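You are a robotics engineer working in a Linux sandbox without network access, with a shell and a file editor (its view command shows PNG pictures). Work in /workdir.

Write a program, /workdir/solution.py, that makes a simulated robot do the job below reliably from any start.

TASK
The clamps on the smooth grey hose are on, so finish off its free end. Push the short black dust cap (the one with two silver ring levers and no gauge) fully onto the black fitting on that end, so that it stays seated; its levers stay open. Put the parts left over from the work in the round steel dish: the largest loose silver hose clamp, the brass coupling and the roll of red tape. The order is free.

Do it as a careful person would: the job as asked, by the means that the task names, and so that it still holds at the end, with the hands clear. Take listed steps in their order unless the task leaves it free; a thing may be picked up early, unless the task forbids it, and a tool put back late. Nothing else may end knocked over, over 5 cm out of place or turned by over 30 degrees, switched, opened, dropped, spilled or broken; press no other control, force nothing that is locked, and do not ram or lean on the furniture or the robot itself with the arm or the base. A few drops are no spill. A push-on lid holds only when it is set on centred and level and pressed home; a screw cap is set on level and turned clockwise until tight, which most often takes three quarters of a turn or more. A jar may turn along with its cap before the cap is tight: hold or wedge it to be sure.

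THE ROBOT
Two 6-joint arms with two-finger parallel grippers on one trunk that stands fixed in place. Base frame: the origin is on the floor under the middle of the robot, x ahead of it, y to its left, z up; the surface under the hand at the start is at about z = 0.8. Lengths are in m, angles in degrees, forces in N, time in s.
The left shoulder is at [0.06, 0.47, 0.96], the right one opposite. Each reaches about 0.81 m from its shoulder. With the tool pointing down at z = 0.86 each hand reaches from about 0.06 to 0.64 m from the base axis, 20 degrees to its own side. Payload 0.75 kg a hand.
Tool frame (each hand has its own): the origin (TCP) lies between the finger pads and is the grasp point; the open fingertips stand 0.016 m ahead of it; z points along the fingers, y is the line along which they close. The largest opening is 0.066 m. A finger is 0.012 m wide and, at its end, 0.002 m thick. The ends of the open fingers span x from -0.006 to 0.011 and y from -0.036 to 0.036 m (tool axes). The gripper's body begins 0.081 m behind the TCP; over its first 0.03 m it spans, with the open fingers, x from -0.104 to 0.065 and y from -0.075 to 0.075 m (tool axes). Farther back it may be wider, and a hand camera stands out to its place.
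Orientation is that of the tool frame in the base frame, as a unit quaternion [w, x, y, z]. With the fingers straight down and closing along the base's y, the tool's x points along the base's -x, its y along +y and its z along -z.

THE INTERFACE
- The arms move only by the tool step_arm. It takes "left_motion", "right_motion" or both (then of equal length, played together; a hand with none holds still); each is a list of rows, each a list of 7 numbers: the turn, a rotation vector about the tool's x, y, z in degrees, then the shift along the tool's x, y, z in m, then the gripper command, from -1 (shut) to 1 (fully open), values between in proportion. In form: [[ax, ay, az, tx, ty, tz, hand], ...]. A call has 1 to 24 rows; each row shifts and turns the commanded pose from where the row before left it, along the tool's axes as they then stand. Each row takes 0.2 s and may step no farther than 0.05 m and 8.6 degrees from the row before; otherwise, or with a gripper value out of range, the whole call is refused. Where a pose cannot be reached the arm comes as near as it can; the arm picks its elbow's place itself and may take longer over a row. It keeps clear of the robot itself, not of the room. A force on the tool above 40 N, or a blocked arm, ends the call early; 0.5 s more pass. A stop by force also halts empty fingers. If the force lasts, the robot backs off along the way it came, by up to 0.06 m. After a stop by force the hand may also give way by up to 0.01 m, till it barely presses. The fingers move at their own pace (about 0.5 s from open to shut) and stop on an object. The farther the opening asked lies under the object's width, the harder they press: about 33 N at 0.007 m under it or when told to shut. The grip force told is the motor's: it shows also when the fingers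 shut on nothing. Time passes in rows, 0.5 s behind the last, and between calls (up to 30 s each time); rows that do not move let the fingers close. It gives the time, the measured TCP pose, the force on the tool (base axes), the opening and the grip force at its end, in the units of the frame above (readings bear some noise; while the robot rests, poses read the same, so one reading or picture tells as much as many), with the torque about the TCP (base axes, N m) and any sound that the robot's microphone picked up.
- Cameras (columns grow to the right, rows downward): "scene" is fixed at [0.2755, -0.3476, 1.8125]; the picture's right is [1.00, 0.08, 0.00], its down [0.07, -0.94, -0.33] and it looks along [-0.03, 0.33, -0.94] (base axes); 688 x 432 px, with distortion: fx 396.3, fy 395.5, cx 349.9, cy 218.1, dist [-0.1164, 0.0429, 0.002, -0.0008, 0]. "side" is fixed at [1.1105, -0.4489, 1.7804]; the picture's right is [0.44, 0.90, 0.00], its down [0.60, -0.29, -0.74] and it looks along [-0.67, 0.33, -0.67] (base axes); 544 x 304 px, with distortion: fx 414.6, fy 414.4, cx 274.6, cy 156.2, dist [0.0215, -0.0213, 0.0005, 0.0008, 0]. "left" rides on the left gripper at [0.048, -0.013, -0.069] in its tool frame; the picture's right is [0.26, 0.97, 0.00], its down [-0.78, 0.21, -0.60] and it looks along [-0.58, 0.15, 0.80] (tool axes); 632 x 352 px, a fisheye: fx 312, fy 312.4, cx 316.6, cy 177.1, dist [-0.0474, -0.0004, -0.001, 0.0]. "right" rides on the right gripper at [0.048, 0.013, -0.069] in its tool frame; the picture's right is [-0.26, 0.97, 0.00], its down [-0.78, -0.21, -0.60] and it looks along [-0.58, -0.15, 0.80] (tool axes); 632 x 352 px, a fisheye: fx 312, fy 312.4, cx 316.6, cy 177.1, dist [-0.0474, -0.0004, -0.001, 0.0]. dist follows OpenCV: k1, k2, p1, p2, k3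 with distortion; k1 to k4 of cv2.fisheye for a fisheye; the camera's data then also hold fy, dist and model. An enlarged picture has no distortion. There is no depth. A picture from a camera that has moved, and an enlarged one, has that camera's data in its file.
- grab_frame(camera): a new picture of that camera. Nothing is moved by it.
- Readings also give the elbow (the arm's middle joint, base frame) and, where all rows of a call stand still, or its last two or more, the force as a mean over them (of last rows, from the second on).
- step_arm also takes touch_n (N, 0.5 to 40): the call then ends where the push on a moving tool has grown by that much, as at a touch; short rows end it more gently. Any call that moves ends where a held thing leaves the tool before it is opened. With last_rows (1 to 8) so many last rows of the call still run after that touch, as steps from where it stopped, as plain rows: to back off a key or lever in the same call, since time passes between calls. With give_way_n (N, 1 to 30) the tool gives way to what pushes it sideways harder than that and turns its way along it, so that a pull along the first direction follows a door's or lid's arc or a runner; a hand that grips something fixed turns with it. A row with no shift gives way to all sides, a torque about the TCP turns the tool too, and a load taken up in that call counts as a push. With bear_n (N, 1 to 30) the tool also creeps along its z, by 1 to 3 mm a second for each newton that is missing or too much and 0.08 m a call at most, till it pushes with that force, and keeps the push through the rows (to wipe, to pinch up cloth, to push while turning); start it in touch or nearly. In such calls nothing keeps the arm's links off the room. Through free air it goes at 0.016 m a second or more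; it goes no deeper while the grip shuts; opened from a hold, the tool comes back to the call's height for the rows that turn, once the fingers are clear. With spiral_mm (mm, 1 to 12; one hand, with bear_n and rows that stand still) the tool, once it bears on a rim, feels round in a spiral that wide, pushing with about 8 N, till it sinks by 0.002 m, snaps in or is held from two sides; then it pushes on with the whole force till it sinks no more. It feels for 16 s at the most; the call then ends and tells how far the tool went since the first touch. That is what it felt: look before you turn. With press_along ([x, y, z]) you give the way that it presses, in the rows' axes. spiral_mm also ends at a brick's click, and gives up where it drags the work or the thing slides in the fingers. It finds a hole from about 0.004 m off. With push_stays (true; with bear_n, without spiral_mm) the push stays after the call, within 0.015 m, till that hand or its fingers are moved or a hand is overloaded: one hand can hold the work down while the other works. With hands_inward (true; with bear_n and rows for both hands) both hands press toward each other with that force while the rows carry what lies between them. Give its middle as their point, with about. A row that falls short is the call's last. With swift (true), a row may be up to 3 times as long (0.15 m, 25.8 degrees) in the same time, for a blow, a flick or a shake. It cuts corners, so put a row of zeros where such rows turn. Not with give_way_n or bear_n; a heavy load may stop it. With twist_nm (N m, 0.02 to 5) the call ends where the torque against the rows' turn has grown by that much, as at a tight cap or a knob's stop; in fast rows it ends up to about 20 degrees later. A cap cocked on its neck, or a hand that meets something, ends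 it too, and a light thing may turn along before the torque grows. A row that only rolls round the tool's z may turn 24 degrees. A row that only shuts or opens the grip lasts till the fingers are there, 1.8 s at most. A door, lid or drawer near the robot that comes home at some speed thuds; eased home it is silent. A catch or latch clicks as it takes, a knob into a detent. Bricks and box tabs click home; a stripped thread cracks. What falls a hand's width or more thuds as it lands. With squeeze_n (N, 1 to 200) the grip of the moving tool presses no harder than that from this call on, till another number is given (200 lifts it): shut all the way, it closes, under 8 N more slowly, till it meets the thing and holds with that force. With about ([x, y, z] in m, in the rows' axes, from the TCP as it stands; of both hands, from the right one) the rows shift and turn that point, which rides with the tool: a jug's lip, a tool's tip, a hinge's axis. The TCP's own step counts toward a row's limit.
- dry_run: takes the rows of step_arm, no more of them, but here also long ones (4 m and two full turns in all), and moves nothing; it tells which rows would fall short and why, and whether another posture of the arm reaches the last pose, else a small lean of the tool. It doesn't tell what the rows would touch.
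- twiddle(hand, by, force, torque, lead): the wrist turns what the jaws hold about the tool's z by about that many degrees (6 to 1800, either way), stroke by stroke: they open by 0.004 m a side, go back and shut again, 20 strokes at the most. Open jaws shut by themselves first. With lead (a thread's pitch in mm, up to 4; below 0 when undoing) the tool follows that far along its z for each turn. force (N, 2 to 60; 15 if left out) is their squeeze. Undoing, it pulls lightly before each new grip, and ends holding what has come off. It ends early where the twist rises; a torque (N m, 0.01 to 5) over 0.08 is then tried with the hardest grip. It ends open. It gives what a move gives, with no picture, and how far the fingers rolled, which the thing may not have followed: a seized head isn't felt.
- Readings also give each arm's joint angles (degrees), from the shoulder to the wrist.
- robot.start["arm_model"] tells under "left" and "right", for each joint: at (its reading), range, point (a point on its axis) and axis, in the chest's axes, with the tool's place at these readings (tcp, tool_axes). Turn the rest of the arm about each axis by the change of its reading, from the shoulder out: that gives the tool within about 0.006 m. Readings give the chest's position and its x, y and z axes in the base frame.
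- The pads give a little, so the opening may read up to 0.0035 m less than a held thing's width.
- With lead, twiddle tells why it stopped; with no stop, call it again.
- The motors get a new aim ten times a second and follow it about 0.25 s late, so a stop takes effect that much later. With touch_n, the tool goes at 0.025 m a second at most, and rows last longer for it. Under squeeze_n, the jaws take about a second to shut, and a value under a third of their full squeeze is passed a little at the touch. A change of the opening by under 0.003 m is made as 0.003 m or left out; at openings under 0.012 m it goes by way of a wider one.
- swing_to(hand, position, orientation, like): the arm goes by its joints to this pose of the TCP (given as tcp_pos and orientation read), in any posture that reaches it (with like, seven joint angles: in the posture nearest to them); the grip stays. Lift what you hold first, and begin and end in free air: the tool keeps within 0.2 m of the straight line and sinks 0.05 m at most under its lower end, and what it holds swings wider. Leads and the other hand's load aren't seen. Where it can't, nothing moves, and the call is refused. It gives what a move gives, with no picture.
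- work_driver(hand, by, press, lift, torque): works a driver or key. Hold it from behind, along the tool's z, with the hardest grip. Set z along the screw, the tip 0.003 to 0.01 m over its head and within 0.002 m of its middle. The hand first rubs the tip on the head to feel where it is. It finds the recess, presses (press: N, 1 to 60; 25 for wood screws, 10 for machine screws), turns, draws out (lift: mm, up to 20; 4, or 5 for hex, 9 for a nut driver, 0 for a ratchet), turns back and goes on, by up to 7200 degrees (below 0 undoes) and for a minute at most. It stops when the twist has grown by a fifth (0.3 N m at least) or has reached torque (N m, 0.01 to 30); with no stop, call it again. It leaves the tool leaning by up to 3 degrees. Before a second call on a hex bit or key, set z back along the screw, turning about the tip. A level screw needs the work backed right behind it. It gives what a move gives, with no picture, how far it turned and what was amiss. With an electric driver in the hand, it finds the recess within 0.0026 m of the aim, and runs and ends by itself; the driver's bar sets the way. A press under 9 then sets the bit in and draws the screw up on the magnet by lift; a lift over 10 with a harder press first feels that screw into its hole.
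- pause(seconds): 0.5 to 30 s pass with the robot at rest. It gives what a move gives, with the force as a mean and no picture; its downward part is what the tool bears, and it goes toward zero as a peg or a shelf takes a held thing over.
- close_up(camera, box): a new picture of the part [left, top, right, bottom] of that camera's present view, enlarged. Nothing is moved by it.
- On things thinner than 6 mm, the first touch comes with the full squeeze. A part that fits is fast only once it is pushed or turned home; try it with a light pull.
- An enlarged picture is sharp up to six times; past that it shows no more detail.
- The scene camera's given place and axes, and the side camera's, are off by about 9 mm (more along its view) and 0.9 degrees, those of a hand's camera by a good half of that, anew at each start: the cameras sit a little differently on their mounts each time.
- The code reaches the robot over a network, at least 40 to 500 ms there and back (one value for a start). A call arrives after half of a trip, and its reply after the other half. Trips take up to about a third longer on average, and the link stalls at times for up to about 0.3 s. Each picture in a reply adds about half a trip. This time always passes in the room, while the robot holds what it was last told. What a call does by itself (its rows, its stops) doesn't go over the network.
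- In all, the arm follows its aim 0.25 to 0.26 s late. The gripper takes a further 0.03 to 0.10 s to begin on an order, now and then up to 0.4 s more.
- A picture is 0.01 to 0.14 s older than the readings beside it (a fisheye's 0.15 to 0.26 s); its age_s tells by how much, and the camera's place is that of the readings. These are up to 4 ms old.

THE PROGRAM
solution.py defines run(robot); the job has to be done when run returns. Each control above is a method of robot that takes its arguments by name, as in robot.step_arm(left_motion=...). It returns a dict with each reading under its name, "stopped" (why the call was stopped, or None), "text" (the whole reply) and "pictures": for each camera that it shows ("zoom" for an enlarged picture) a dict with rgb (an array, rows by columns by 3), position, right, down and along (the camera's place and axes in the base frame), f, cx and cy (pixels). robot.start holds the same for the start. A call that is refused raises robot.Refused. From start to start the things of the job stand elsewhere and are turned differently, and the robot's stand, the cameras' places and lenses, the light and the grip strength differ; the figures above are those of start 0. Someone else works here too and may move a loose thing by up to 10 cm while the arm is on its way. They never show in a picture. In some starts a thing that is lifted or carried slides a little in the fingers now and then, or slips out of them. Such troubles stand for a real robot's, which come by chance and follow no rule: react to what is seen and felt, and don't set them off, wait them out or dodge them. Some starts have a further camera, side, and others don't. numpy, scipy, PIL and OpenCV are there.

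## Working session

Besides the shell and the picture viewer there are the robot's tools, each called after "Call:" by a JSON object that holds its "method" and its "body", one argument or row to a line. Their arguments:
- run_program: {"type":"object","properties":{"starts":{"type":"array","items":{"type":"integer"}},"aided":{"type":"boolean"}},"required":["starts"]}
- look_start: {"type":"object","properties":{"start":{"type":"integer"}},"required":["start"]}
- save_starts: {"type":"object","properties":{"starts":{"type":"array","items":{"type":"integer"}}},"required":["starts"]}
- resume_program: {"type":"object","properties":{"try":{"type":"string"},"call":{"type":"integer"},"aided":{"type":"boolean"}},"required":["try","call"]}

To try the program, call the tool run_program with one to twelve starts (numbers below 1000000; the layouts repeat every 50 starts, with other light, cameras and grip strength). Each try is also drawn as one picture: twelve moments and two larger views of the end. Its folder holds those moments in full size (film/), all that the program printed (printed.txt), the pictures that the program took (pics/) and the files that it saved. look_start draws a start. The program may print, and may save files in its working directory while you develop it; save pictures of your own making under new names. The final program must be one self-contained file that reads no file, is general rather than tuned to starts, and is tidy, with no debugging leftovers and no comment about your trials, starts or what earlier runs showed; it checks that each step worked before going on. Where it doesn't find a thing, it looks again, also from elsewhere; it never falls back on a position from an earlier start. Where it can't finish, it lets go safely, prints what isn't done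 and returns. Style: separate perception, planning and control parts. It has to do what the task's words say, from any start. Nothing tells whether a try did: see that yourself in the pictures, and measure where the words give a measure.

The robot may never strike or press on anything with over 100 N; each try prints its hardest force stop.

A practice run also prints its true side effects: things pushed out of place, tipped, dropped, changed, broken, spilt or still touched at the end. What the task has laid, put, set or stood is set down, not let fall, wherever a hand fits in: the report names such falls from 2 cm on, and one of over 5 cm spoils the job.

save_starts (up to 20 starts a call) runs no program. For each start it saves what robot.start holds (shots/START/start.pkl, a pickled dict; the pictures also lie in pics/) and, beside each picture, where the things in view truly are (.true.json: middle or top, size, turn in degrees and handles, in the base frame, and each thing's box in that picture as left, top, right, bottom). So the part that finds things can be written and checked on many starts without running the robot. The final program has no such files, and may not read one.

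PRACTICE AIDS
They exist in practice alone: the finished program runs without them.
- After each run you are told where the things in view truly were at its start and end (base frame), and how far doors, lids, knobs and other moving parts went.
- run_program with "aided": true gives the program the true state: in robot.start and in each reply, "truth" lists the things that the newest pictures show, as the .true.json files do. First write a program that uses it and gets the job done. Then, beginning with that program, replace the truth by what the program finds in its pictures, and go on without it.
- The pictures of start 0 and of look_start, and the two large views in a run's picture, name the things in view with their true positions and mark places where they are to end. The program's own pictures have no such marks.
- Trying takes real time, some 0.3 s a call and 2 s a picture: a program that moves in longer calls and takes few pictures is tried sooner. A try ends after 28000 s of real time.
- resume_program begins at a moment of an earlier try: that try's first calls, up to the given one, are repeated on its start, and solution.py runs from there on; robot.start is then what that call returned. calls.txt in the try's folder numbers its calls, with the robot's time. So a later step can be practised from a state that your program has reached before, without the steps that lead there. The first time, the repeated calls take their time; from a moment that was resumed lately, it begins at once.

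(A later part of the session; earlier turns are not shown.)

```bash
cd /workdir && wc -l src/*.py && cat src/10_geometry.py src/20_fit.py
```

```text
  174 src/10_geometry.py
  294 src/20_fit.py
   72 src/30_models.py
  133 src/35_survey.py
   36 src/38_kinds.py
   47 src/45_linkage.py
  247 src/46_plan.py
  185 src/50_control.py
  105 src/55_sight.py
  177 src/60_handling.py
  211 src/70_capping.py
   77 src/90_main.py
 1758 total
import re
from contextlib import suppress
from copy import copy
from dataclasses import dataclass
from functools import partial
from itertools import product
from typing import Callable

import cv2
import numpy as np
from scipy.spatial.transform import Rotation

# ---------------------------------------------------------------------------
# Geometry
# ---------------------------------------------------------------------------

MM = 0.001
UP = np.array([0.0, 0.0, 1.0])


def mm(*lengths):
    return np.array(lengths, float) * MM


def unit(v):
    v = np.asarray(v, float)
    return v / np.maximum(np.linalg.norm(v, axis=-1, keepdims=True), 1e-12)


def heading(degrees):
    """The level unit vector with this bearing."""
    a = np.radians(degrees)
    return np.array([np.cos(a), np.sin(a), 0.0])


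def bearing(v):
    return float(np.degrees(np.arctan2(v[1], v[0])))


def wrap(degrees, period=360.0):
    return (degrees + period / 2) % period - period / 2


def angle_between(a, b):
    return float(np.degrees(np.arccos(np.clip(unit(a) @ unit(b), -1, 1))))


def turn(axis, degrees):
    return Rotation.from_rotvec(unit(axis) * np.radians(degrees)).as_matrix()


def turn_onto(a, b):
    """The least rotation that takes direction a to direction b."""
    return turn(np.cross(a, b), angle_between(a, b))


class Pose:
    """A rigid motion; pose @ pose chains them and pose(points) applies one."""

    def __init__(self, p=(0, 0, 0), R=None):
        self.p = np.array(p, float)
        self.R = np.eye(3) if R is None else np.array(R, float)

    def __matmul__(self, other):
        return Pose(self.p + self.R @ other.p, self.R @ other.R)

    def __call__(self, points):
        return np.asarray(points, float) @ self.R.T + self.p

    @staticmethod
    def from_vector(v):
        return Pose(v[:3], Rotation.from_rotvec(v[3:6]).as_matrix())

    def vector(self):
        return np.r_[self.p, Rotation.from_matrix(self.R).as_rotvec()]

    def inv(self):
        return Pose(-self.R.T @ self.p, self.R.T)

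    def shifted(self, by):
        return Pose(self.p + by, self.R)

    def turned(self, R, about=None):
        about = self.p if about is None else about
        return Pose(about + R @ (self.p - about), R @ self.R)

    def gap_to(self, other):
        """Distance and angle in degrees to another pose."""
        angle = Rotation.from_matrix(self.R.T @ other.R).magnitude()
        return float(np.linalg.norm(other.p - self.p)), float(np.degrees(angle))

    def toward(self, other, share):
        rotvec = Rotation.from_matrix(self.R.T @ other.R).as_rotvec()
        return Pose(self.p + share * (other.p - self.p),
                    self.R @ Rotation.from_rotvec(share * rotvec).as_matrix())


def frame(p, x, z=UP):
    """The pose at p with this x axis and its z axis as near to z as can be."""
    x = unit(x)
    y = unit(np.cross(z, x))
    return Pose(p, np.column_stack([x, y, np.cross(x, y)]))


def hand_pose(p, camera_side, pitch=0.0, roll=0.0):
    """Fingers down, the camera's side on that bearing; pitch leans the hand to that side, roll about it."""
    x = heading(camera_side)
    return frame(p, x, -UP).turned(turn(x, roll) @ turn(np.cross(UP, x), pitch))


def ball(middle, radius):
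    """Points on the surface of a sphere."""
    return middle + radius * unit([d for d in np.ndindex(3, 3, 3) if d != (1, 1, 1)] - np.ones(3))


def apart(a, b):
    """The level distance between points."""
    return np.linalg.norm((np.asarray(a) - b)[..., :2], axis=-1)


class View:
    """A picture with its lens and the camera's pose (x right, y down, z ahead)."""

    def __init__(self, picture):
        self.rgb = np.asarray(picture["rgb"])
        self.height, self.width = self.rgb.shape[:2]
        axes = np.column_stack([picture["right"], picture["down"], picture["along"]])
        self.pose = Pose(picture["position"], Rotation.from_matrix(axes).as_matrix())
        self.f = np.array([picture["f"], picture.get("fy", picture["f"])], float)
        self.c = np.array([picture["cx"], picture["cy"]], float)
        self.model = picture.get("model") if picture.get("dist") is not None else None
        self.dist = np.array(picture["dist"], float) if self.model else None

    def project(self, points):
        """Pixels of points; those behind the camera come out far off the picture."""
        q = (np.asarray(points, float) - self.pose.p) @ self.pose.R
        ahead = q[..., 2:] > 1e-3
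        xy = q[..., :2] / np.where(ahead, q[..., 2:], 1.0)
        r2 = np.sum(xy * xy, -1, keepdims=True)
        if self.model == "fisheye":
            r = np.sqrt(r2) + 1e-9
            t = np.arctan(r)
            xy = xy * t * np.polyval(np.r_[self.dist[3::-1], 1.0], t * t) / r
        elif self.model:
            k1, k2, p1, p2, k3 = self.dist
            x, y = xy[..., :1], xy[..., 1:]
            xy = xy * (1 + r2 * (k1 + r2 * (k2 + r2 * k3))) + np.concatenate(
                [2 * p1 * x * y + p2 * (r2 + 2 * x * x), p1 * (r2 + 2 * y * y) + 2 * p2 * x * y], -1)
            ahead = ahead & (r2 < 2.0)
        return np.where(ahead, xy * self.f + self.c, -1e4)

    def rays(self, pixels):
        pixels = np.asarray(pixels, float)
        xy = ((pixels - self.c) / self.f).reshape(-1, 1, 2)
        if self.model == "fisheye":
            xy = cv2.fisheye.undistortPoints(xy, np.eye(3), self.dist[:4])
        elif self.model:
            xy = cv2.undistortPoints(xy, np.eye(3), self.dist)
        xy = xy.reshape(pixels.shape)
        return unit(np.concatenate([xy, np.ones_like(xy[..., :1])], -1)) @ self.pose.R.T

    def on_level(self, pixels, z):
        rays = self.rays(pixels)
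        return self.pose.p + rays * (z - self.pose.p[2]) / rays[..., 2:]

    def shows(self, pixels, margin=2):
        u, v = pixels[..., 0], pixels[..., 1]
        return (u >= margin) & (v >= margin) & (u < self.width - 1 - margin) & (v < self.height - 1 - margin)


def sample(image, pixels):
    """Bilinear samples of an image at an array of pixels with two leading axes."""
    pixels = np.asarray(pixels, np.float32)
    return cv2.remap(image, pixels[..., 0], pixels[..., 1], cv2.INTER_LINEAR)


# ---------------------------------------------------------------------------
# Perception: fitting solid models to the edges in a picture
# ---------------------------------------------------------------------------

EDGE_STEP = 0.7 * MM


def spaced(a, b):
    count = max(1, int(round(np.linalg.norm(b - a) / EDGE_STEP)))
    return a + (b - a) * ((np.arange(count) + 0.5) / count)[:, None]


class Lathe:
    """A turned solid about x. Its profile runs anticlockwise through (x, radius[, crease weight]), in mm."""

    CELL = 0.1 * MM
    MARCH = np.r_[0.5, 1, np.arange(2, 20, 1.5), np.arange(20, 70, 3)] * MM

    def __init__(self, profile, pose=Pose(), weight=1.0):
        self.pose, self.weight = pose, weight
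        self.corners = np.array([p[:2] for p in profile], float) * MM
        self.creases = [p[2] if len(p) > 2 else 0.0 for p in profile]
        run = np.roll(self.corners, -1, 0) - self.corners
        self.normals = unit(np.column_stack([run[:, 1], -run[:, 0]]))
        self.low = np.array([self.corners[:, 0].min() - 2 * self.CELL, 0.0])
        cells = np.round((self.corners - self.low) / self.CELL).astype(np.int32)
        self.section = np.zeros(cells.max(0)[::-1] + 3, np.uint8)
        cv2.fillPoly(self.section, [cells], 1)
        self.section = cv2.erode(self.section, np.ones((3, 3), np.uint8)) > 0

    def curves(self, eye):
        """Yields (name, points, tangents, weight) of outlines and creases as seen from the eye."""
        off_axis, toward = np.hypot(eye[1], eye[2]), np.arctan2(eye[2], eye[1])
        for i, (x, r) in enumerate(self.corners):
            before, after = self.normals[i - 1], self.normals[i]
            if r > 0:
                phi = np.linspace(0, 2 * np.pi, max(12, int(2 * np.pi * r / EDGE_STEP)), endpoint=False)
                look = np.array([np.full_like(phi, eye[0] - x), off_axis * np.cos(phi - toward) - r])
                front_a, front_b = before @ look > 0, after @ look > 0
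                convex = before[0] * after[1] - before[1] * after[0] > 0
                weight = np.where(front_a & front_b, self.creases[i], (front_a != front_b) * convex)
                keep, c, s = weight > 0, np.cos(phi), np.sin(phi)
                yield ((i, 0), np.column_stack([np.full_like(phi, x), r * c, r * s])[keep],
                       np.column_stack([0 * c, -s, c])[keep], weight[keep])
            if after[1] > 0.05:
                cosine = (r - after[0] * (eye[0] - x) / after[1]) / max(off_axis, 1e-9)
                x2, r2 = self.corners[(i + 1) % len(self.corners)]
                for side in (1, -1) if abs(cosine) < 1 else ():
                    phi = toward + side * np.arccos(cosine)
                    a, b = (np.array([u, v * np.cos(phi), v * np.sin(phi)]) for u, v in ((x, r), (x2, r2)))
                    points = spaced(a, b)
                    yield (i, side), points, np.tile(unit(b - a), (len(points), 1)), np.ones(len(points))

    def hides(self, points, eye):
        steps = points[:, None] + unit(eye - points)[:, None] * self.MARCH[:, None]
        column = np.round((steps[..., 0] - self.low[0]) / self.CELL).astype(int)
        row = np.round(np.hypot(steps[..., 1], steps[..., 2]) / self.CELL).astype(int)
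        rows, columns = self.section.shape
        return self.section[np.minimum(row, rows - 1), np.clip(column, 0, columns - 1)].any(1)


class Prism:
    """A convex solid between two like polygons (mm); without ends, the edges of the first give no outline."""

    def __init__(self, first, second, pose=Pose(), weight=1.0, crease=0.0, ends=True):
        self.pose, self.weight, self.crease = pose, weight, crease
        n = len(first)
        self.corners = np.array([*first, *second], float) * MM
        faces = [[i, (i + 1) % n, (i + 1) % n + n, i + n] for i in range(n)] + [range(n), range(n, 2 * n)]
        self.middles = np.array([self.corners[list(face)].mean(0) for face in faces])
        normals = np.array([np.linalg.svd(self.corners[list(face)] - middle)[2][2]
                            for face, middle in zip(faces, self.middles)])
        self.normals = normals * np.sign(np.sum(normals * (self.middles - self.corners.mean(0)), 1))[:, None]
        self.edges = [(i, i + n, (i - 1) % n, i) for i in range(n)]
        self.edges += [(i + n, (i + 1) % n + n, i, n + 1) for i in range(n)]
        self.edges += [(i, (i + 1) % n, i, n) for i in range(n) if ends]

    def curves(self, eye):
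        front = np.sum(self.normals * (eye - self.middles), 1) > 0
        for i, (a, b, face_a, face_b) in enumerate(self.edges):
            weight = self.crease if front[face_a] and front[face_b] else float(front[face_a] != front[face_b])
            if weight:
                points = spaced(self.corners[a], self.corners[b])
                tangents = np.tile(unit(self.corners[b] - self.corners[a]), (len(points), 1))
                yield (i, 0), points, tangents, np.full(len(points), weight)

    def hides(self, points, eye, margin=-0.15 * MM):
        limits = np.sum(self.normals * self.middles, 1) + margin
        height, rate = points @ self.normals.T - limits, (eye - points) @ self.normals.T
        crossing = -height / np.where(np.abs(rate) < 1e-12, 1e-12, rate)
        enter = np.where(rate < 0, crossing, 0.0).max(1)
        leave = np.where(rate >= 0, crossing, 1.0).min(1)
        return np.maximum(enter, 0.0) < leave


class Marks:
    """Straight edges (mm) that hide nothing."""

    def __init__(self, lines, pose=Pose(), weight=1.0):
        self.pose, self.weight = pose, weight
        self.lines = np.array(lines, float) * MM

    def curves(self, eye):
        for i, (a, b) in enumerate(self.lines):
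            points = spaced(a, b)
            yield (i, 0), points, np.tile(unit(b - a), (len(points), 1)), np.ones(len(points))

    def hides(self, points, eye):
        return np.zeros(len(points), bool)


def block(low, high, pose=Pose(), **options):
    corners = [(low[0], low[1]), (high[0], low[1]), (high[0], high[1]), (low[0], high[1])]
    return Prism([(*c, low[2]) for c in corners], [(*c, high[2]) for c in corners], pose, **options)


def disc(x0, x1, radius, pose=Pose(), crease=0.0, weight=1.0):
    return Lathe([(x1, 0), (x1, radius, crease), (x0, radius, crease), (x0, 0)], pose, weight)


def placed(parts, pose):
    """The parts of a model that stands at this pose in another frame."""
    parts = [copy(part) for part in parts]
    for part in parts:
        part.pose = pose @ part.pose
    return parts


def upright_at(x, y, z=0.0):
    """The pose that stands a lathe's axis along z, at a place given in mm."""
    return frame(mm(x, y, z), UP, (1, 0, 0))


class Outline:
    """The edge points of a model at a pose that a view should show, in the model's frame."""

    def __init__(self, parts, pose, view, others=()):
        eye = pose.inv()(view.pose.p)
        self.names, chunks = [], []
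        for k, part in enumerate(parts):
            for name, points, tangents, weight in part.curves(part.pose.inv()(eye)) if part.weight else ():
                chunks.append(np.column_stack([part.pose(points), tangents @ part.pose.R.T, weight * part.weight,
                                               np.full(len(points), len(self.names))]))
                self.names.append((k, *name))
        table = np.concatenate(chunks)
        table = table[view.shows(view.project(pose(table[:, :3])), 4)]
        for part, where in [(part, pose) for part in parts] + list(others):
            inward = (where @ part.pose).inv()
            table = table[~part.hides((inward @ pose)(table[:, :3]), inward(view.pose.p))]
        self.points, self.tangents = table[:, :3], table[:, 3:6]
        self.weights, self.curve = table[:, 6], table[:, 7].astype(int)

    def in_picture(self, pose, view):
        """The pixels of the points, and the unit normals of the edges there."""
        pixels = view.project(pose(self.points))
        along = unit(view.project(pose(self.points + 0.1 * MM * self.tangents)) - pixels)
        return pixels, np.column_stack([-along[:, 1], along[:, 0]])


class EdgeImage:
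    """Gradients of a view at several scales, in units of the picture's usual contrast."""

    def __init__(self, view, plane):
        self.view, self.plane, self.cache = view, plane, {}

    def gradient(self, sigma):
        sigma = 2 ** (round(2 * np.log2(max(sigma, 1.0))) / 2)
        if sigma not in self.cache:
            smooth = cv2.GaussianBlur(self.plane, (0, 0), sigma)
            g = np.dstack([cv2.Sobel(smooth, cv2.CV_32F, 1, 0), cv2.Sobel(smooth, cv2.CV_32F, 0, 1)])
            self.cache[sigma] = g / max(float(np.median(np.linalg.norm(g, axis=2))), 1e-3)
        return self.cache[sigma]

    def direction_field(self, sigma, blur):
        """Thinned edges as doubled-angle vectors, spread by the blur."""
        g = self.gradient(sigma)
        size = np.linalg.norm(g, axis=2) + 1e-6
        grid = np.dstack(np.meshgrid(np.arange(size.shape[1]), np.arange(size.shape[0])))
        step = g / size[..., None]
        crest = (size >= sample(size, grid + step)) & (size > sample(size, grid - step))
        strength = crest * size ** 2 / (size ** 2 + 6.0)
        c, s = step[..., 0], step[..., 1]
        field = np.dstack([strength * (c * c - s * s), strength * 2 * c * s]).astype(np.float32)
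        return cv2.GaussianBlur(field, (0, 0), blur) * np.float32(2.5 * blur)

    def match(self, outline, pose, reach):
        """For each outline point: its pixel and normal, the pixels to the likeliest edge, and that edge's worth."""
        pixels, normals = outline.in_picture(pose, self.view)
        scale = self.scale(pose(outline.points.mean(0)))
        span = max(reach * scale, 2.0)
        offsets = np.linspace(-span, span, 2 * int(min(np.ceil(span * 1.5), 24)) + 1)
        g = sample(self.gradient(max(0.1 * MM * scale, span / 14)),
                   pixels[:, None] + offsets[:, None] * normals[:, None])
        across = np.einsum("nkc,nc->nk", g, normals)
        aslant = np.abs(g[..., 0] * normals[:, 1:] - g[..., 1] * normals[:, :1])
        total, count = np.stack([across, aslant]), np.ones((len(pixels), 1))
        pooled = total.copy()
        for k in (1, 2):
            near = ((outline.curve[k:] == outline.curve[:-k])
                    & (np.linalg.norm(outline.points[k:] - outline.points[:-k], axis=1) < 3 * EDGE_STEP))[:, None]
            pooled[:, k:] += total[:, :-k] * near
            pooled[:, :-k] += total[:, k:] * near
            count[k:] += near
            count[:-k] += near
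        across, aslant = np.abs(pooled[0]) / count, pooled[1] / count
        worth = np.maximum(across - aslant, 0) / (across + 1.5)
        worth[:, 1:-1] *= (across[:, 1:-1] >= across[:, :-2]) & (across[:, 1:-1] > across[:, 2:])
        best = 1 + np.argmax((worth * np.exp(-(offsets / span) ** 2))[:, 1:-1], 1)
        rows = np.arange(len(best))
        a, b, c = (across[rows, best + k] for k in (-1, 0, 1))
        fraction = np.clip(0.5 * (a - c) / np.minimum(a - 2 * b + c, -1e-6), -0.5, 0.5)
        return pixels, normals, offsets[best] + fraction * (offsets[1] - offsets[0]), worth[rows, best]

    def scale(self, point):
        """Pixels per metre at a point."""
        return self.view.f[0] / np.linalg.norm(point - self.view.pose.p)


class Fitter:
    """Finds the pose of a model in a picture, near a guess with the given spreads (mm, degrees; model axes)."""

    def __init__(self, parts, image, guess, spreads, others=()):
        self.parts, self.image, self.guess, self.others = parts, image, guess, others
        self.spreads = np.r_[np.array(spreads[:3]) * MM, np.radians(spreads[3:])]

    def outline(self, pose):
        return Outline(self.parts, pose, self.image.view, self.others)

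    def stray(self, pose):
        return (self.guess.inv() @ pose).vector() / self.spreads

    def refine(self, pose, reaches):
        """Pulls the pose onto edges within shrinking reaches (mm); gives it with the share of edges met."""
        view, score = self.image.view, 0.0
        for reach in reaches:
            outline = self.outline(pose)
            if len(outline.points) < 20:
                return pose, 0.0
            scale = self.image.scale(pose(outline.points.mean(0)))
            for _ in range(3):
                pixels, normals, offsets, worth = self.image.match(outline, pose, reach * MM)
                nudged = [pose @ Pose.from_vector(1e-5 * axis) for axis in np.eye(6)]
                rates = np.column_stack([np.sum((view.project(p(outline.points)) - pixels) * normals, 1)
                                         for p in nudged]) / 1e-5
                noise, step = max(0.3 * reach * MM * scale, 0.6), np.zeros(6)
                for _ in range(4):
                    weights = worth * outline.weights / (1 + ((offsets - rates @ step) / noise) ** 2) ** 2
                    weighted = rates.T * weights / (4 * noise ** 2)
                    step = np.linalg.solve(weighted @ rates + np.diag(self.spreads ** -2.0),
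                                           weighted @ offsets - self.stray(pose) / self.spreads)
                pose = pose @ Pose.from_vector(step)
            met = worth * np.exp(-((offsets - rates @ step) / max(0.25 * MM * scale, 1.0)) ** 2)
            score = float(met @ outline.weights / outline.weights.sum())
        return pose, score

    def rough(self, count, blur):
        """The likeliest poses of a sweep over the spreads, judged by blurred edges (mm)."""
        view, rng = self.image.view, np.random.default_rng(0)
        outline = self.outline(self.guess)
        if len(outline.points) < 20:
            return []
        middle = self.guess(outline.points.mean(0))
        scale, sight = self.image.scale(middle), unit(middle - view.pose.p)
        field = self.image.direction_field(0.25 * blur * MM * scale, max(blur * MM * scale, 1.0))
        reach = 2.5 * self.spreads[:3].max() * scale
        steps = np.linspace(-reach, reach, 2 * int(min(reach / (blur * MM * scale), 20) + 1) + 1)
        shifts = np.stack(np.meshgrid(steps, steps), -1).reshape(-1, 2)
        across = view.rays(view.project(middle) + shifts) * np.linalg.norm(middle - view.pose.p)
        moves = view.pose.p + across - middle
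        penalty = 0.004 * np.sum((moves @ self.guess.R / self.spreads[:3]) ** 2, 1)
        depth_spread = np.linalg.norm(sight @ self.guess.R * self.spreads[:3])
        few = slice(None, None, max(1, len(outline.points) // 220))
        found = []
        for trial in range(60):
            jitter = rng.normal(size=4) * (trial > 0)
            pose = (self.guess @ Pose.from_vector(np.r_[0, 0, 0, jitter[1:] * self.spreads[3:]])).shifted(
                sight * jitter[0] * depth_spread)
            pixels, normals = (a[few] for a in outline.in_picture(pose, view))
            c, s = normals.T
            doubled = np.column_stack([c * c - s * s, 2 * c * s]) * outline.weights[few, None]
            scores = np.einsum("snc,nc->s", sample(field, shifts[:, None] + pixels), doubled)
            scores = scores / outline.weights[few].sum() - penalty
            best = int(np.argmax(scores))
            found.append((scores[best], pose.shifted(moves[best])))
        return [pose for _, pose in sorted(found, key=lambda f: -f[0])[:count]]

    def solve(self, count=6, blur=1.0):
        """The best pose and its score."""
        starts = [self.guess] + self.rough(count, blur)
        results = [self.refine(pose, (2.5 * blur, 1.3 * blur, 0.7)) for pose in starts]
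        pose, _ = max(results, key=lambda r: r[1] - 0.002 * np.sum(self.stray(r[0]) ** 2))
        return self.refine(pose, (0.7, 0.45))
```

```bash
cd /workdir && cat src/30_models.py src/35_survey.py src/38_kinds.py
```

```text
# ---------------------------------------------------------------------------
# Perception: the shapes of the things (mm)
# ---------------------------------------------------------------------------

def cap_model():
    """Origin in the middle of the mouth, x out of it, the open levers along y."""
    parts = [Lathe([(0, 13.45, 0.6), (0, 17.5), (-0.2, 17.85, 0.5), (-0.5, 18), (-34, 18), (-36, 17.1, 0.5),
                    (-37, 14.9), (-37, 0), (-27.3, 0), (-27.3, 12.3), (-1.85, 12.3)]),
             block((-48, -1.2, -8.4), (-37, 1.2, 8.4), weight=0.7)]
    bar = [(-1.55, -3.5), (-1, -4.1), (1, -4.1), (1.55, -3.5), (1.55, 3.5), (1, 4.1), (-1, 4.1), (-1.55, 3.5)]
    wire = [(0.65 * np.cos(a), 8 + 0.65 * np.sin(a)) for a in np.radians(np.arange(0, 360, 60))]
    for side in (Pose(), Pose(R=turn((1, 0, 0), 180))):
        parts += [block((-17.4, 16.6, 5.3), (-4.5, 25.1, 7.6), side, weight=0.7),
                  block((-17.4, 16.6, -7.6), (-4.5, 25.1, -5.3), side, weight=0.7),
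                  disc(-8.7, 8.7, 1.0, side @ upright_at(-11, 20.55), crease=1.0, weight=2.0),
                  disc(-4.6, 4.6, 4.95, side @ upright_at(-14.15, 23.3), crease=0.3),
                  Prism([(0, *p) for p in bar], [(39.1, *p) for p in bar],
                        side @ frame(mm(-6.8, 21.3, 0), heading(50.1)), ends=False),
                  Lathe(wire, side @ upright_at(22.9, 44.7), weight=0.6)]
    return parts


def fitting_model():
    """Origin at the plug's tip, x out of it; with the two clamps and the hose's end."""
    parts = [Lathe([(0, 8.1, 0.7), (0, 10.8, 0.5), (-3, 12.05), (-8.45, 12.05, 0.7), (-10.4, 10.1), (-12.4, 9.1),
                    (-14.4, 9.1), (-16.4, 10.1), (-18.4, 12.05, 0.6), (-25.9, 12.05, 0.4), (-27, 14.3),
                    (-29.7, 15.45), (-30.8, 15.45), (-33.5, 14.3), (-34.7, 11.5), (-34.7, 11.2), (-68, 11.2),
                    (-68, 0), (-20, 0), (-20, 8.1)]),
             Lathe([(-35.3, 11.2), (-35.3, 11.95, 1.0), (-46.6, 11.95, 1.0), (-46.6, 11.2)], weight=1.3),
             Lathe([(-50.7, 9), (-50.7, 13.6, 1.0), (-61.8, 13.6, 1.0), (-61.8, 9)], Pose(mm(0, 1.65, -0.5)))]
    for roll, x, y in ((-14, -56.3, 19.5), (-105, -41, 17.2)):
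        screw = Pose(R=turn((1, 0, 0), roll)) @ upright_at(x, y)
        parts += [disc(8.2, 13.8, 4.5, screw, crease=0.5, weight=0.7), disc(-6.7, 8.2, 4.4, screw, weight=0.5)]
    return parts


def tape_model():
    """Like the other loose things, it has its origin on the bench under its middle."""
    return [Lathe([(19, 17.1, 1.0), (19, 20.2, 1.0), (19, 31, 0.8), (0, 31), (0, 17.1)], upright_at(0, 0))]


def coupling_model():
    """The hull of its two nuts, along x."""
    hexagon = [(15.5 * np.cos(a), 13.5 + 15.9 * np.sin(a)) for a in np.radians(np.arange(0, 360, 60))]
    return [Prism([(-25.5, *p) for p in hexagon], [(25.5, *p) for p in hexagon])]


def clamp_model():
    """The screw lies on the side of x."""
    screw = frame(mm(24, 0, 5.5), (0, 1, 0))
    return [Lathe([(11, 19.2, 1.0), (11, 20, 1.0), (0, 20), (0, 19.2)], upright_at(0, 0)),
            disc(-8, 8, 4.6, screw, crease=0.5), disc(12, 18, 4.3, screw, crease=0.5)]


def dish_model():
    return [Lathe([(42, 73.5), (42, 75), (0, 66), (0, 0), (11, 0), (11, 63.5, 1.0)], upright_at(0, 0))]


def fingers_model(opening):
    """Both fingers, in the tool frame."""
    parts = []
    for s in (1, -1):
        at = Pose((0, s * opening / 2, 0))
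        root = [(-23.4, s * 5.4, -42), (18.7, s * 5.4, -42), (18.7, s * 26.8, -42), (-23.4, s * 26.8, -42)]
        tip = [(-3.2, 0, 17), (6.8, 0, 17), (6.8, s * 2, 17), (-3.2, s * 2, 17)]
        window = [((0.8, s * 1.6, -1), (x, s * 5, -38)) for x in (-12, 8.3)]
        parts += [Prism(root, tip, at, crease=0.3, ends=False), Marks(window, at),
                  disc(5.4, 28, 12, at @ frame(mm(20, 0, -59), (0, s, 0)), weight=0),
                  block((-28, s * 5.6, -70), (20, s * 28, -42), at, weight=0)]
    return parts


# ---------------------------------------------------------------------------
# Perception: finding things on the bench
# ---------------------------------------------------------------------------

BENCH = 0.8
EDGE_NORMALS = range(0, 180, 30)


def round_kernel(radius):
    return cv2.getStructuringElement(cv2.MORPH_ELLIPSE, (2 * radius + 1, 2 * radius + 1))


def ramp(values, low, high):
    return np.clip((values - low) / (high - low), 0, 1).astype(np.float32)


def colour_planes(rgb, seen):
    """How red, golden, blue and light each pixel is beside the picture's usual colour."""
    r, g, b = np.moveaxis(np.log(cv2.GaussianBlur(rgb.astype(np.float32), (0, 0), 0.7) + 12), -1, 0)
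    red, yellow, light = ((p - np.median(p[seen])) * seen for p in (r - g, g - b, (r + g + b) / 3))
    return {"red": ramp(red, 0.25, 0.45), "blue": ramp(-yellow - red, 0.05, 0.14), "light": light,
            "gold": ramp(yellow + 0.5 * red, 0.13, 0.27) * ramp(yellow - 0.5 * red, 0.0, 0.08)}


def grey_plane(view):
    return np.sqrt(view.rgb.astype(np.float32).mean(2) + 4)


def brass_plane(view):
    """The hull of the largest golden patch."""
    gold = colour_planes(view.rgb, view.rgb.max(2) > 0)["gold"] > 0.9
    gold = cv2.morphologyEx(gold.astype(np.uint8), cv2.MORPH_OPEN, round_kernel(3))
    patches = cv2.findContours(cv2.morphologyEx(gold, cv2.MORPH_CLOSE, round_kernel(9)),
                               cv2.RETR_EXTERNAL, cv2.CHAIN_APPROX_SIMPLE)[0]
    plane = np.zeros(gold.shape, np.float32)
    if patches:
        cv2.fillConvexPoly(plane, cv2.convexHull(max(patches, key=cv2.contourArea)), 1.0)
    return plane


class TopView:
    """Part of the bench as from straight above, a pixel to the millimetre: rows run along x, columns along y."""

    LEVEL = BENCH + 0.016

    def __init__(self, view, low, high, hidden=()):
        self.eye = view.pose.p
        grid = np.meshgrid(np.arange(low[0], high[0], MM), np.arange(low[1], high[1], MM), [self.LEVEL], indexing="ij")
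        self.places = np.concatenate(grid, -1)
        pixels = view.project(self.places)
        clear = np.ones(view.rgb.shape[:2], np.uint8)
        for points in hidden:
            cv2.fillConvexPoly(clear, cv2.convexHull(np.round(view.project(points)).astype(np.int32)), 0)
        self.rgb = sample(view.rgb, pixels)
        self.seen = view.shows(pixels) & (sample(clear, pixels) > 0) & (self.rgb.max(2) > 0)
        self.planes = planes = colour_planes(self.rgb, self.seen if self.seen.any() else ~self.seen)
        light = planes["light"]
        gleam = np.minimum(cv2.morphologyEx(light, cv2.MORPH_TOPHAT, round_kernel(6)), light + 0.2)
        planes.update(gleam=ramp(gleam, 0.25, 0.6), pale=ramp(light, 0.15, 0.45), bright=ramp(light, 0.4, 0.8))
        planes["near gleam"] = cv2.dilate(planes["gleam"], round_kernel(1))
        planes["gold"] = cv2.morphologyEx(planes["gold"], cv2.MORPH_CLOSE, round_kernel(7))
        inner = cv2.erode(np.uint8(self.seen), round_kernel(3))
        slope = np.dstack(np.gradient(cv2.GaussianBlur(light, (0, 0), 1.0))) * inner[..., None]
        for normal in EDGE_NORMALS:
            across, along = np.moveaxis(np.abs(slope @ turn(UP, normal)[:2, :2]), -1, 0)
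            planes[f"edge {normal}"] = cv2.dilate(ramp(across - 1.5 * along, 0.02, 0.07), round_kernel(3))

    def find(self, pattern, allowed):
        """The pose at which the pattern matches best among the allowed places, and how well."""
        best, barred = (-np.inf, None, None), ~allowed(self.places)
        for yaw, kernels in pattern.kernels.items():
            scores = sum(cv2.filter2D(self.planes[name], -1, kernel, borderType=cv2.BORDER_CONSTANT)
                         for name, kernel in kernels.items())
            scores = cv2.GaussianBlur(scores, (0, 0), 0.8) - 2 * barred
            if scores.max() > best[0]:
                best = (float(scores.max()), np.unravel_index(scores.argmax(), scores.shape), yaw)
        score, cell, yaw = best
        ray = self.places[cell] - self.eye
        x, y, _ = self.eye + ray * (BENCH + pattern.level - self.eye[2]) / ray[2]
        return frame((x, y, BENCH), heading(yaw)), score


class Pattern:
    """A thing's looks from above: (plane, weight, strokes) each; a stroke is (x0, y0, x1, y1, near, far) in mm
    and covers what lies between those distances from the line."""

    def __init__(self, level, yaws, *regions):
        self.level, self.regions = level * MM, regions
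        self.radius = int(max(max(map(abs, s[:4])) + s[5] for *_, strokes in regions for s in strokes)) + 8
        self.kernels = {yaw: self.drawn(yaw) for yaw in yaws}

    def drawn(self, yaw):
        span = np.arange(-self.radius, self.radius + 1.0)
        grid = np.dstack(np.meshgrid(span, span, indexing="ij")) @ turn(UP, yaw)[:2, :2]
        kernels = {}
        for name, weight, strokes in self.regions:
            covered = np.zeros(grid.shape[:2], bool)
            for x0, y0, x1, y1, near, far in strokes:
                line, offset = np.array([x1 - x0, y1 - y0]), grid - (x0, y0)
                share = np.clip(offset @ line / max(line @ line, 1e-9), 0, 1)
                distance = np.linalg.norm(offset - share[..., None] * line, axis=2)
                covered |= (distance >= near) & (distance <= far)
            kernels[name] = kernels.get(name, 0) + np.float32(covered * weight / covered.sum())
        return kernels


def ring(near, far, x=0.0, y=0.0):
    return x, y, x, y, near, far


TAPE_LOOKS = Pattern(17, [0], ("red", 1, [ring(22, 29)]), ("red", -1, [ring(0, 12)]), ("red", -1, [ring(38, 45)]))
COUPLING_LOOKS = Pattern(14, range(0, 180, 10),
                         ("gold", 1, [(-20, y, 20, y, 0, 5) for y in (-7, 0, 7)]),
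                         ("gold", -1, [(-14, 0, 14, 0, 20, 28)]))
CLAMP_LOOKS = Pattern(11, range(0, 360, 15),
                      ("near gleam", 0.8, [ring(19, 20.2)]), ("pale", 0.2, [(24, -6, 24, 15, 0, 3)]),
                      ("pale", -0.6, [ring(0, 15)]), ("gleam", -0.6, [ring(24, 29)]), ("red", -1, [ring(22, 29)]))
DISH_LOOKS = Pattern(42, [0], ("pale", 0.25, [ring(0, 70)]), ("pale", -0.25, [ring(86, 94)]),
                     *[(f"edge {normal}", 0.125, [ring(0, 1.5, *77 * heading(normal + half + offset)[:2])
                                                  for half in (0, 180) for offset in range(-14, 15, 2)])
                       for normal in EDGE_NORMALS])
CAP_LOOKS = Pattern(20, range(0, 360, 6),
                    ("near gleam", 0.55, [(-4, s * 24.5, 17, s * 50, 0, 1) for s in (1, -1)]),
                    ("near gleam", 0.3, [ring(7.4, 8.6, 22.9, s * 44.7) for s in (1, -1)]),
                    ("near gleam", 0.15, [ring(0, 3, -14, s * 23.5) for s in (1, -1)]),
                    ("gleam", -0.7, [(-25, 0, 20, 0, 0, 14)] + [(-14, s * 34, 3, s * 54, 0, 4) for s in (1, -1)]))
FITTING_LOOKS = Pattern(26, range(0, 360, 8),
                        ("bright", 0.55, [(-41, -5, -41, 5, 0, 4), (-56, -6, -56, 6, 0, 4)]),
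                        ("blue", 0.45, [(-76, 0, -90, 0, 0, 7)]),
                        ("pale", -0.5, [(-22, 0, -5, 0, 0, 9)]),
                        ("pale", -0.5, [(-85, s * 28, -10, s * 28, 0, 3) for s in (1, -1)]))


@dataclass(eq=False)
class Kind:
    """A thing of the job. Its footprint lists upright cylinders (x, y, radius, top), in mm."""

    name: str
    parts: list
    looks: Pattern
    footprint: list
    least_match: float
    least_fit: float
    rest: Pose = Pose()
    plane: Callable = grey_plane
    yaw_spread: float = 1.0

    def cylinders(self, pose):
        table = np.array(self.footprint) * MM
        foot = pose.p[2] - self.rest.p[2]
        return np.column_stack([pose(table[:, :3] * (1, 1, 0))[:, :2], table[:, 2], foot + table[:, 3]])


TAPE = Kind("red tape", tape_model(), TAPE_LOOKS, [(0, 0, 31, 19)], 0.6, 0.35)
COUPLING = Kind("brass coupling", coupling_model(), COUPLING_LOOKS, [(x, 0, 17, 27) for x in (-13, 0, 13)], 0.6, 0.1,
                plane=brass_plane, yaw_spread=7)
CLAMP = Kind("wide clamp", clamp_model(), CLAMP_LOOKS, [(0, 0, 21, 11), (24, -3, 6, 11), (24, 13, 6, 11)], 0.55, 0.33,
             yaw_spread=10)
DISH = Kind("dish", dish_model(), DISH_LOOKS, [(0, 0, 75, 42)], 0.56, 0.3)
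CAP = Kind("dust cap", cap_model(), CAP_LOOKS,
           [(-12, 0, 27, 36), (-32, 0, 19, 36)] + [(x, s * y, r, 23) for s in (1, -1)
                                                   for x, y, r in ((3, 33, 9), (21, 46, 11))],
           0.62, 0.28, rest=Pose(mm(0, 0, 18)), yaw_spread=5)
FITTING = Kind("hose fitting", fitting_model(), FITTING_LOOKS, [(-15, 0, 18, 35), (-50, 0, 26, 45), (-100, 0, 30, 60)],
               0.7, 0.3, rest=frame(mm(0, 0, 21), (1, 0, 0.09)), yaw_spread=6)
LEFTOVERS = (COUPLING, CLAMP, TAPE)
KINDS = (DISH, FITTING, CAP, *LEFTOVERS)
```

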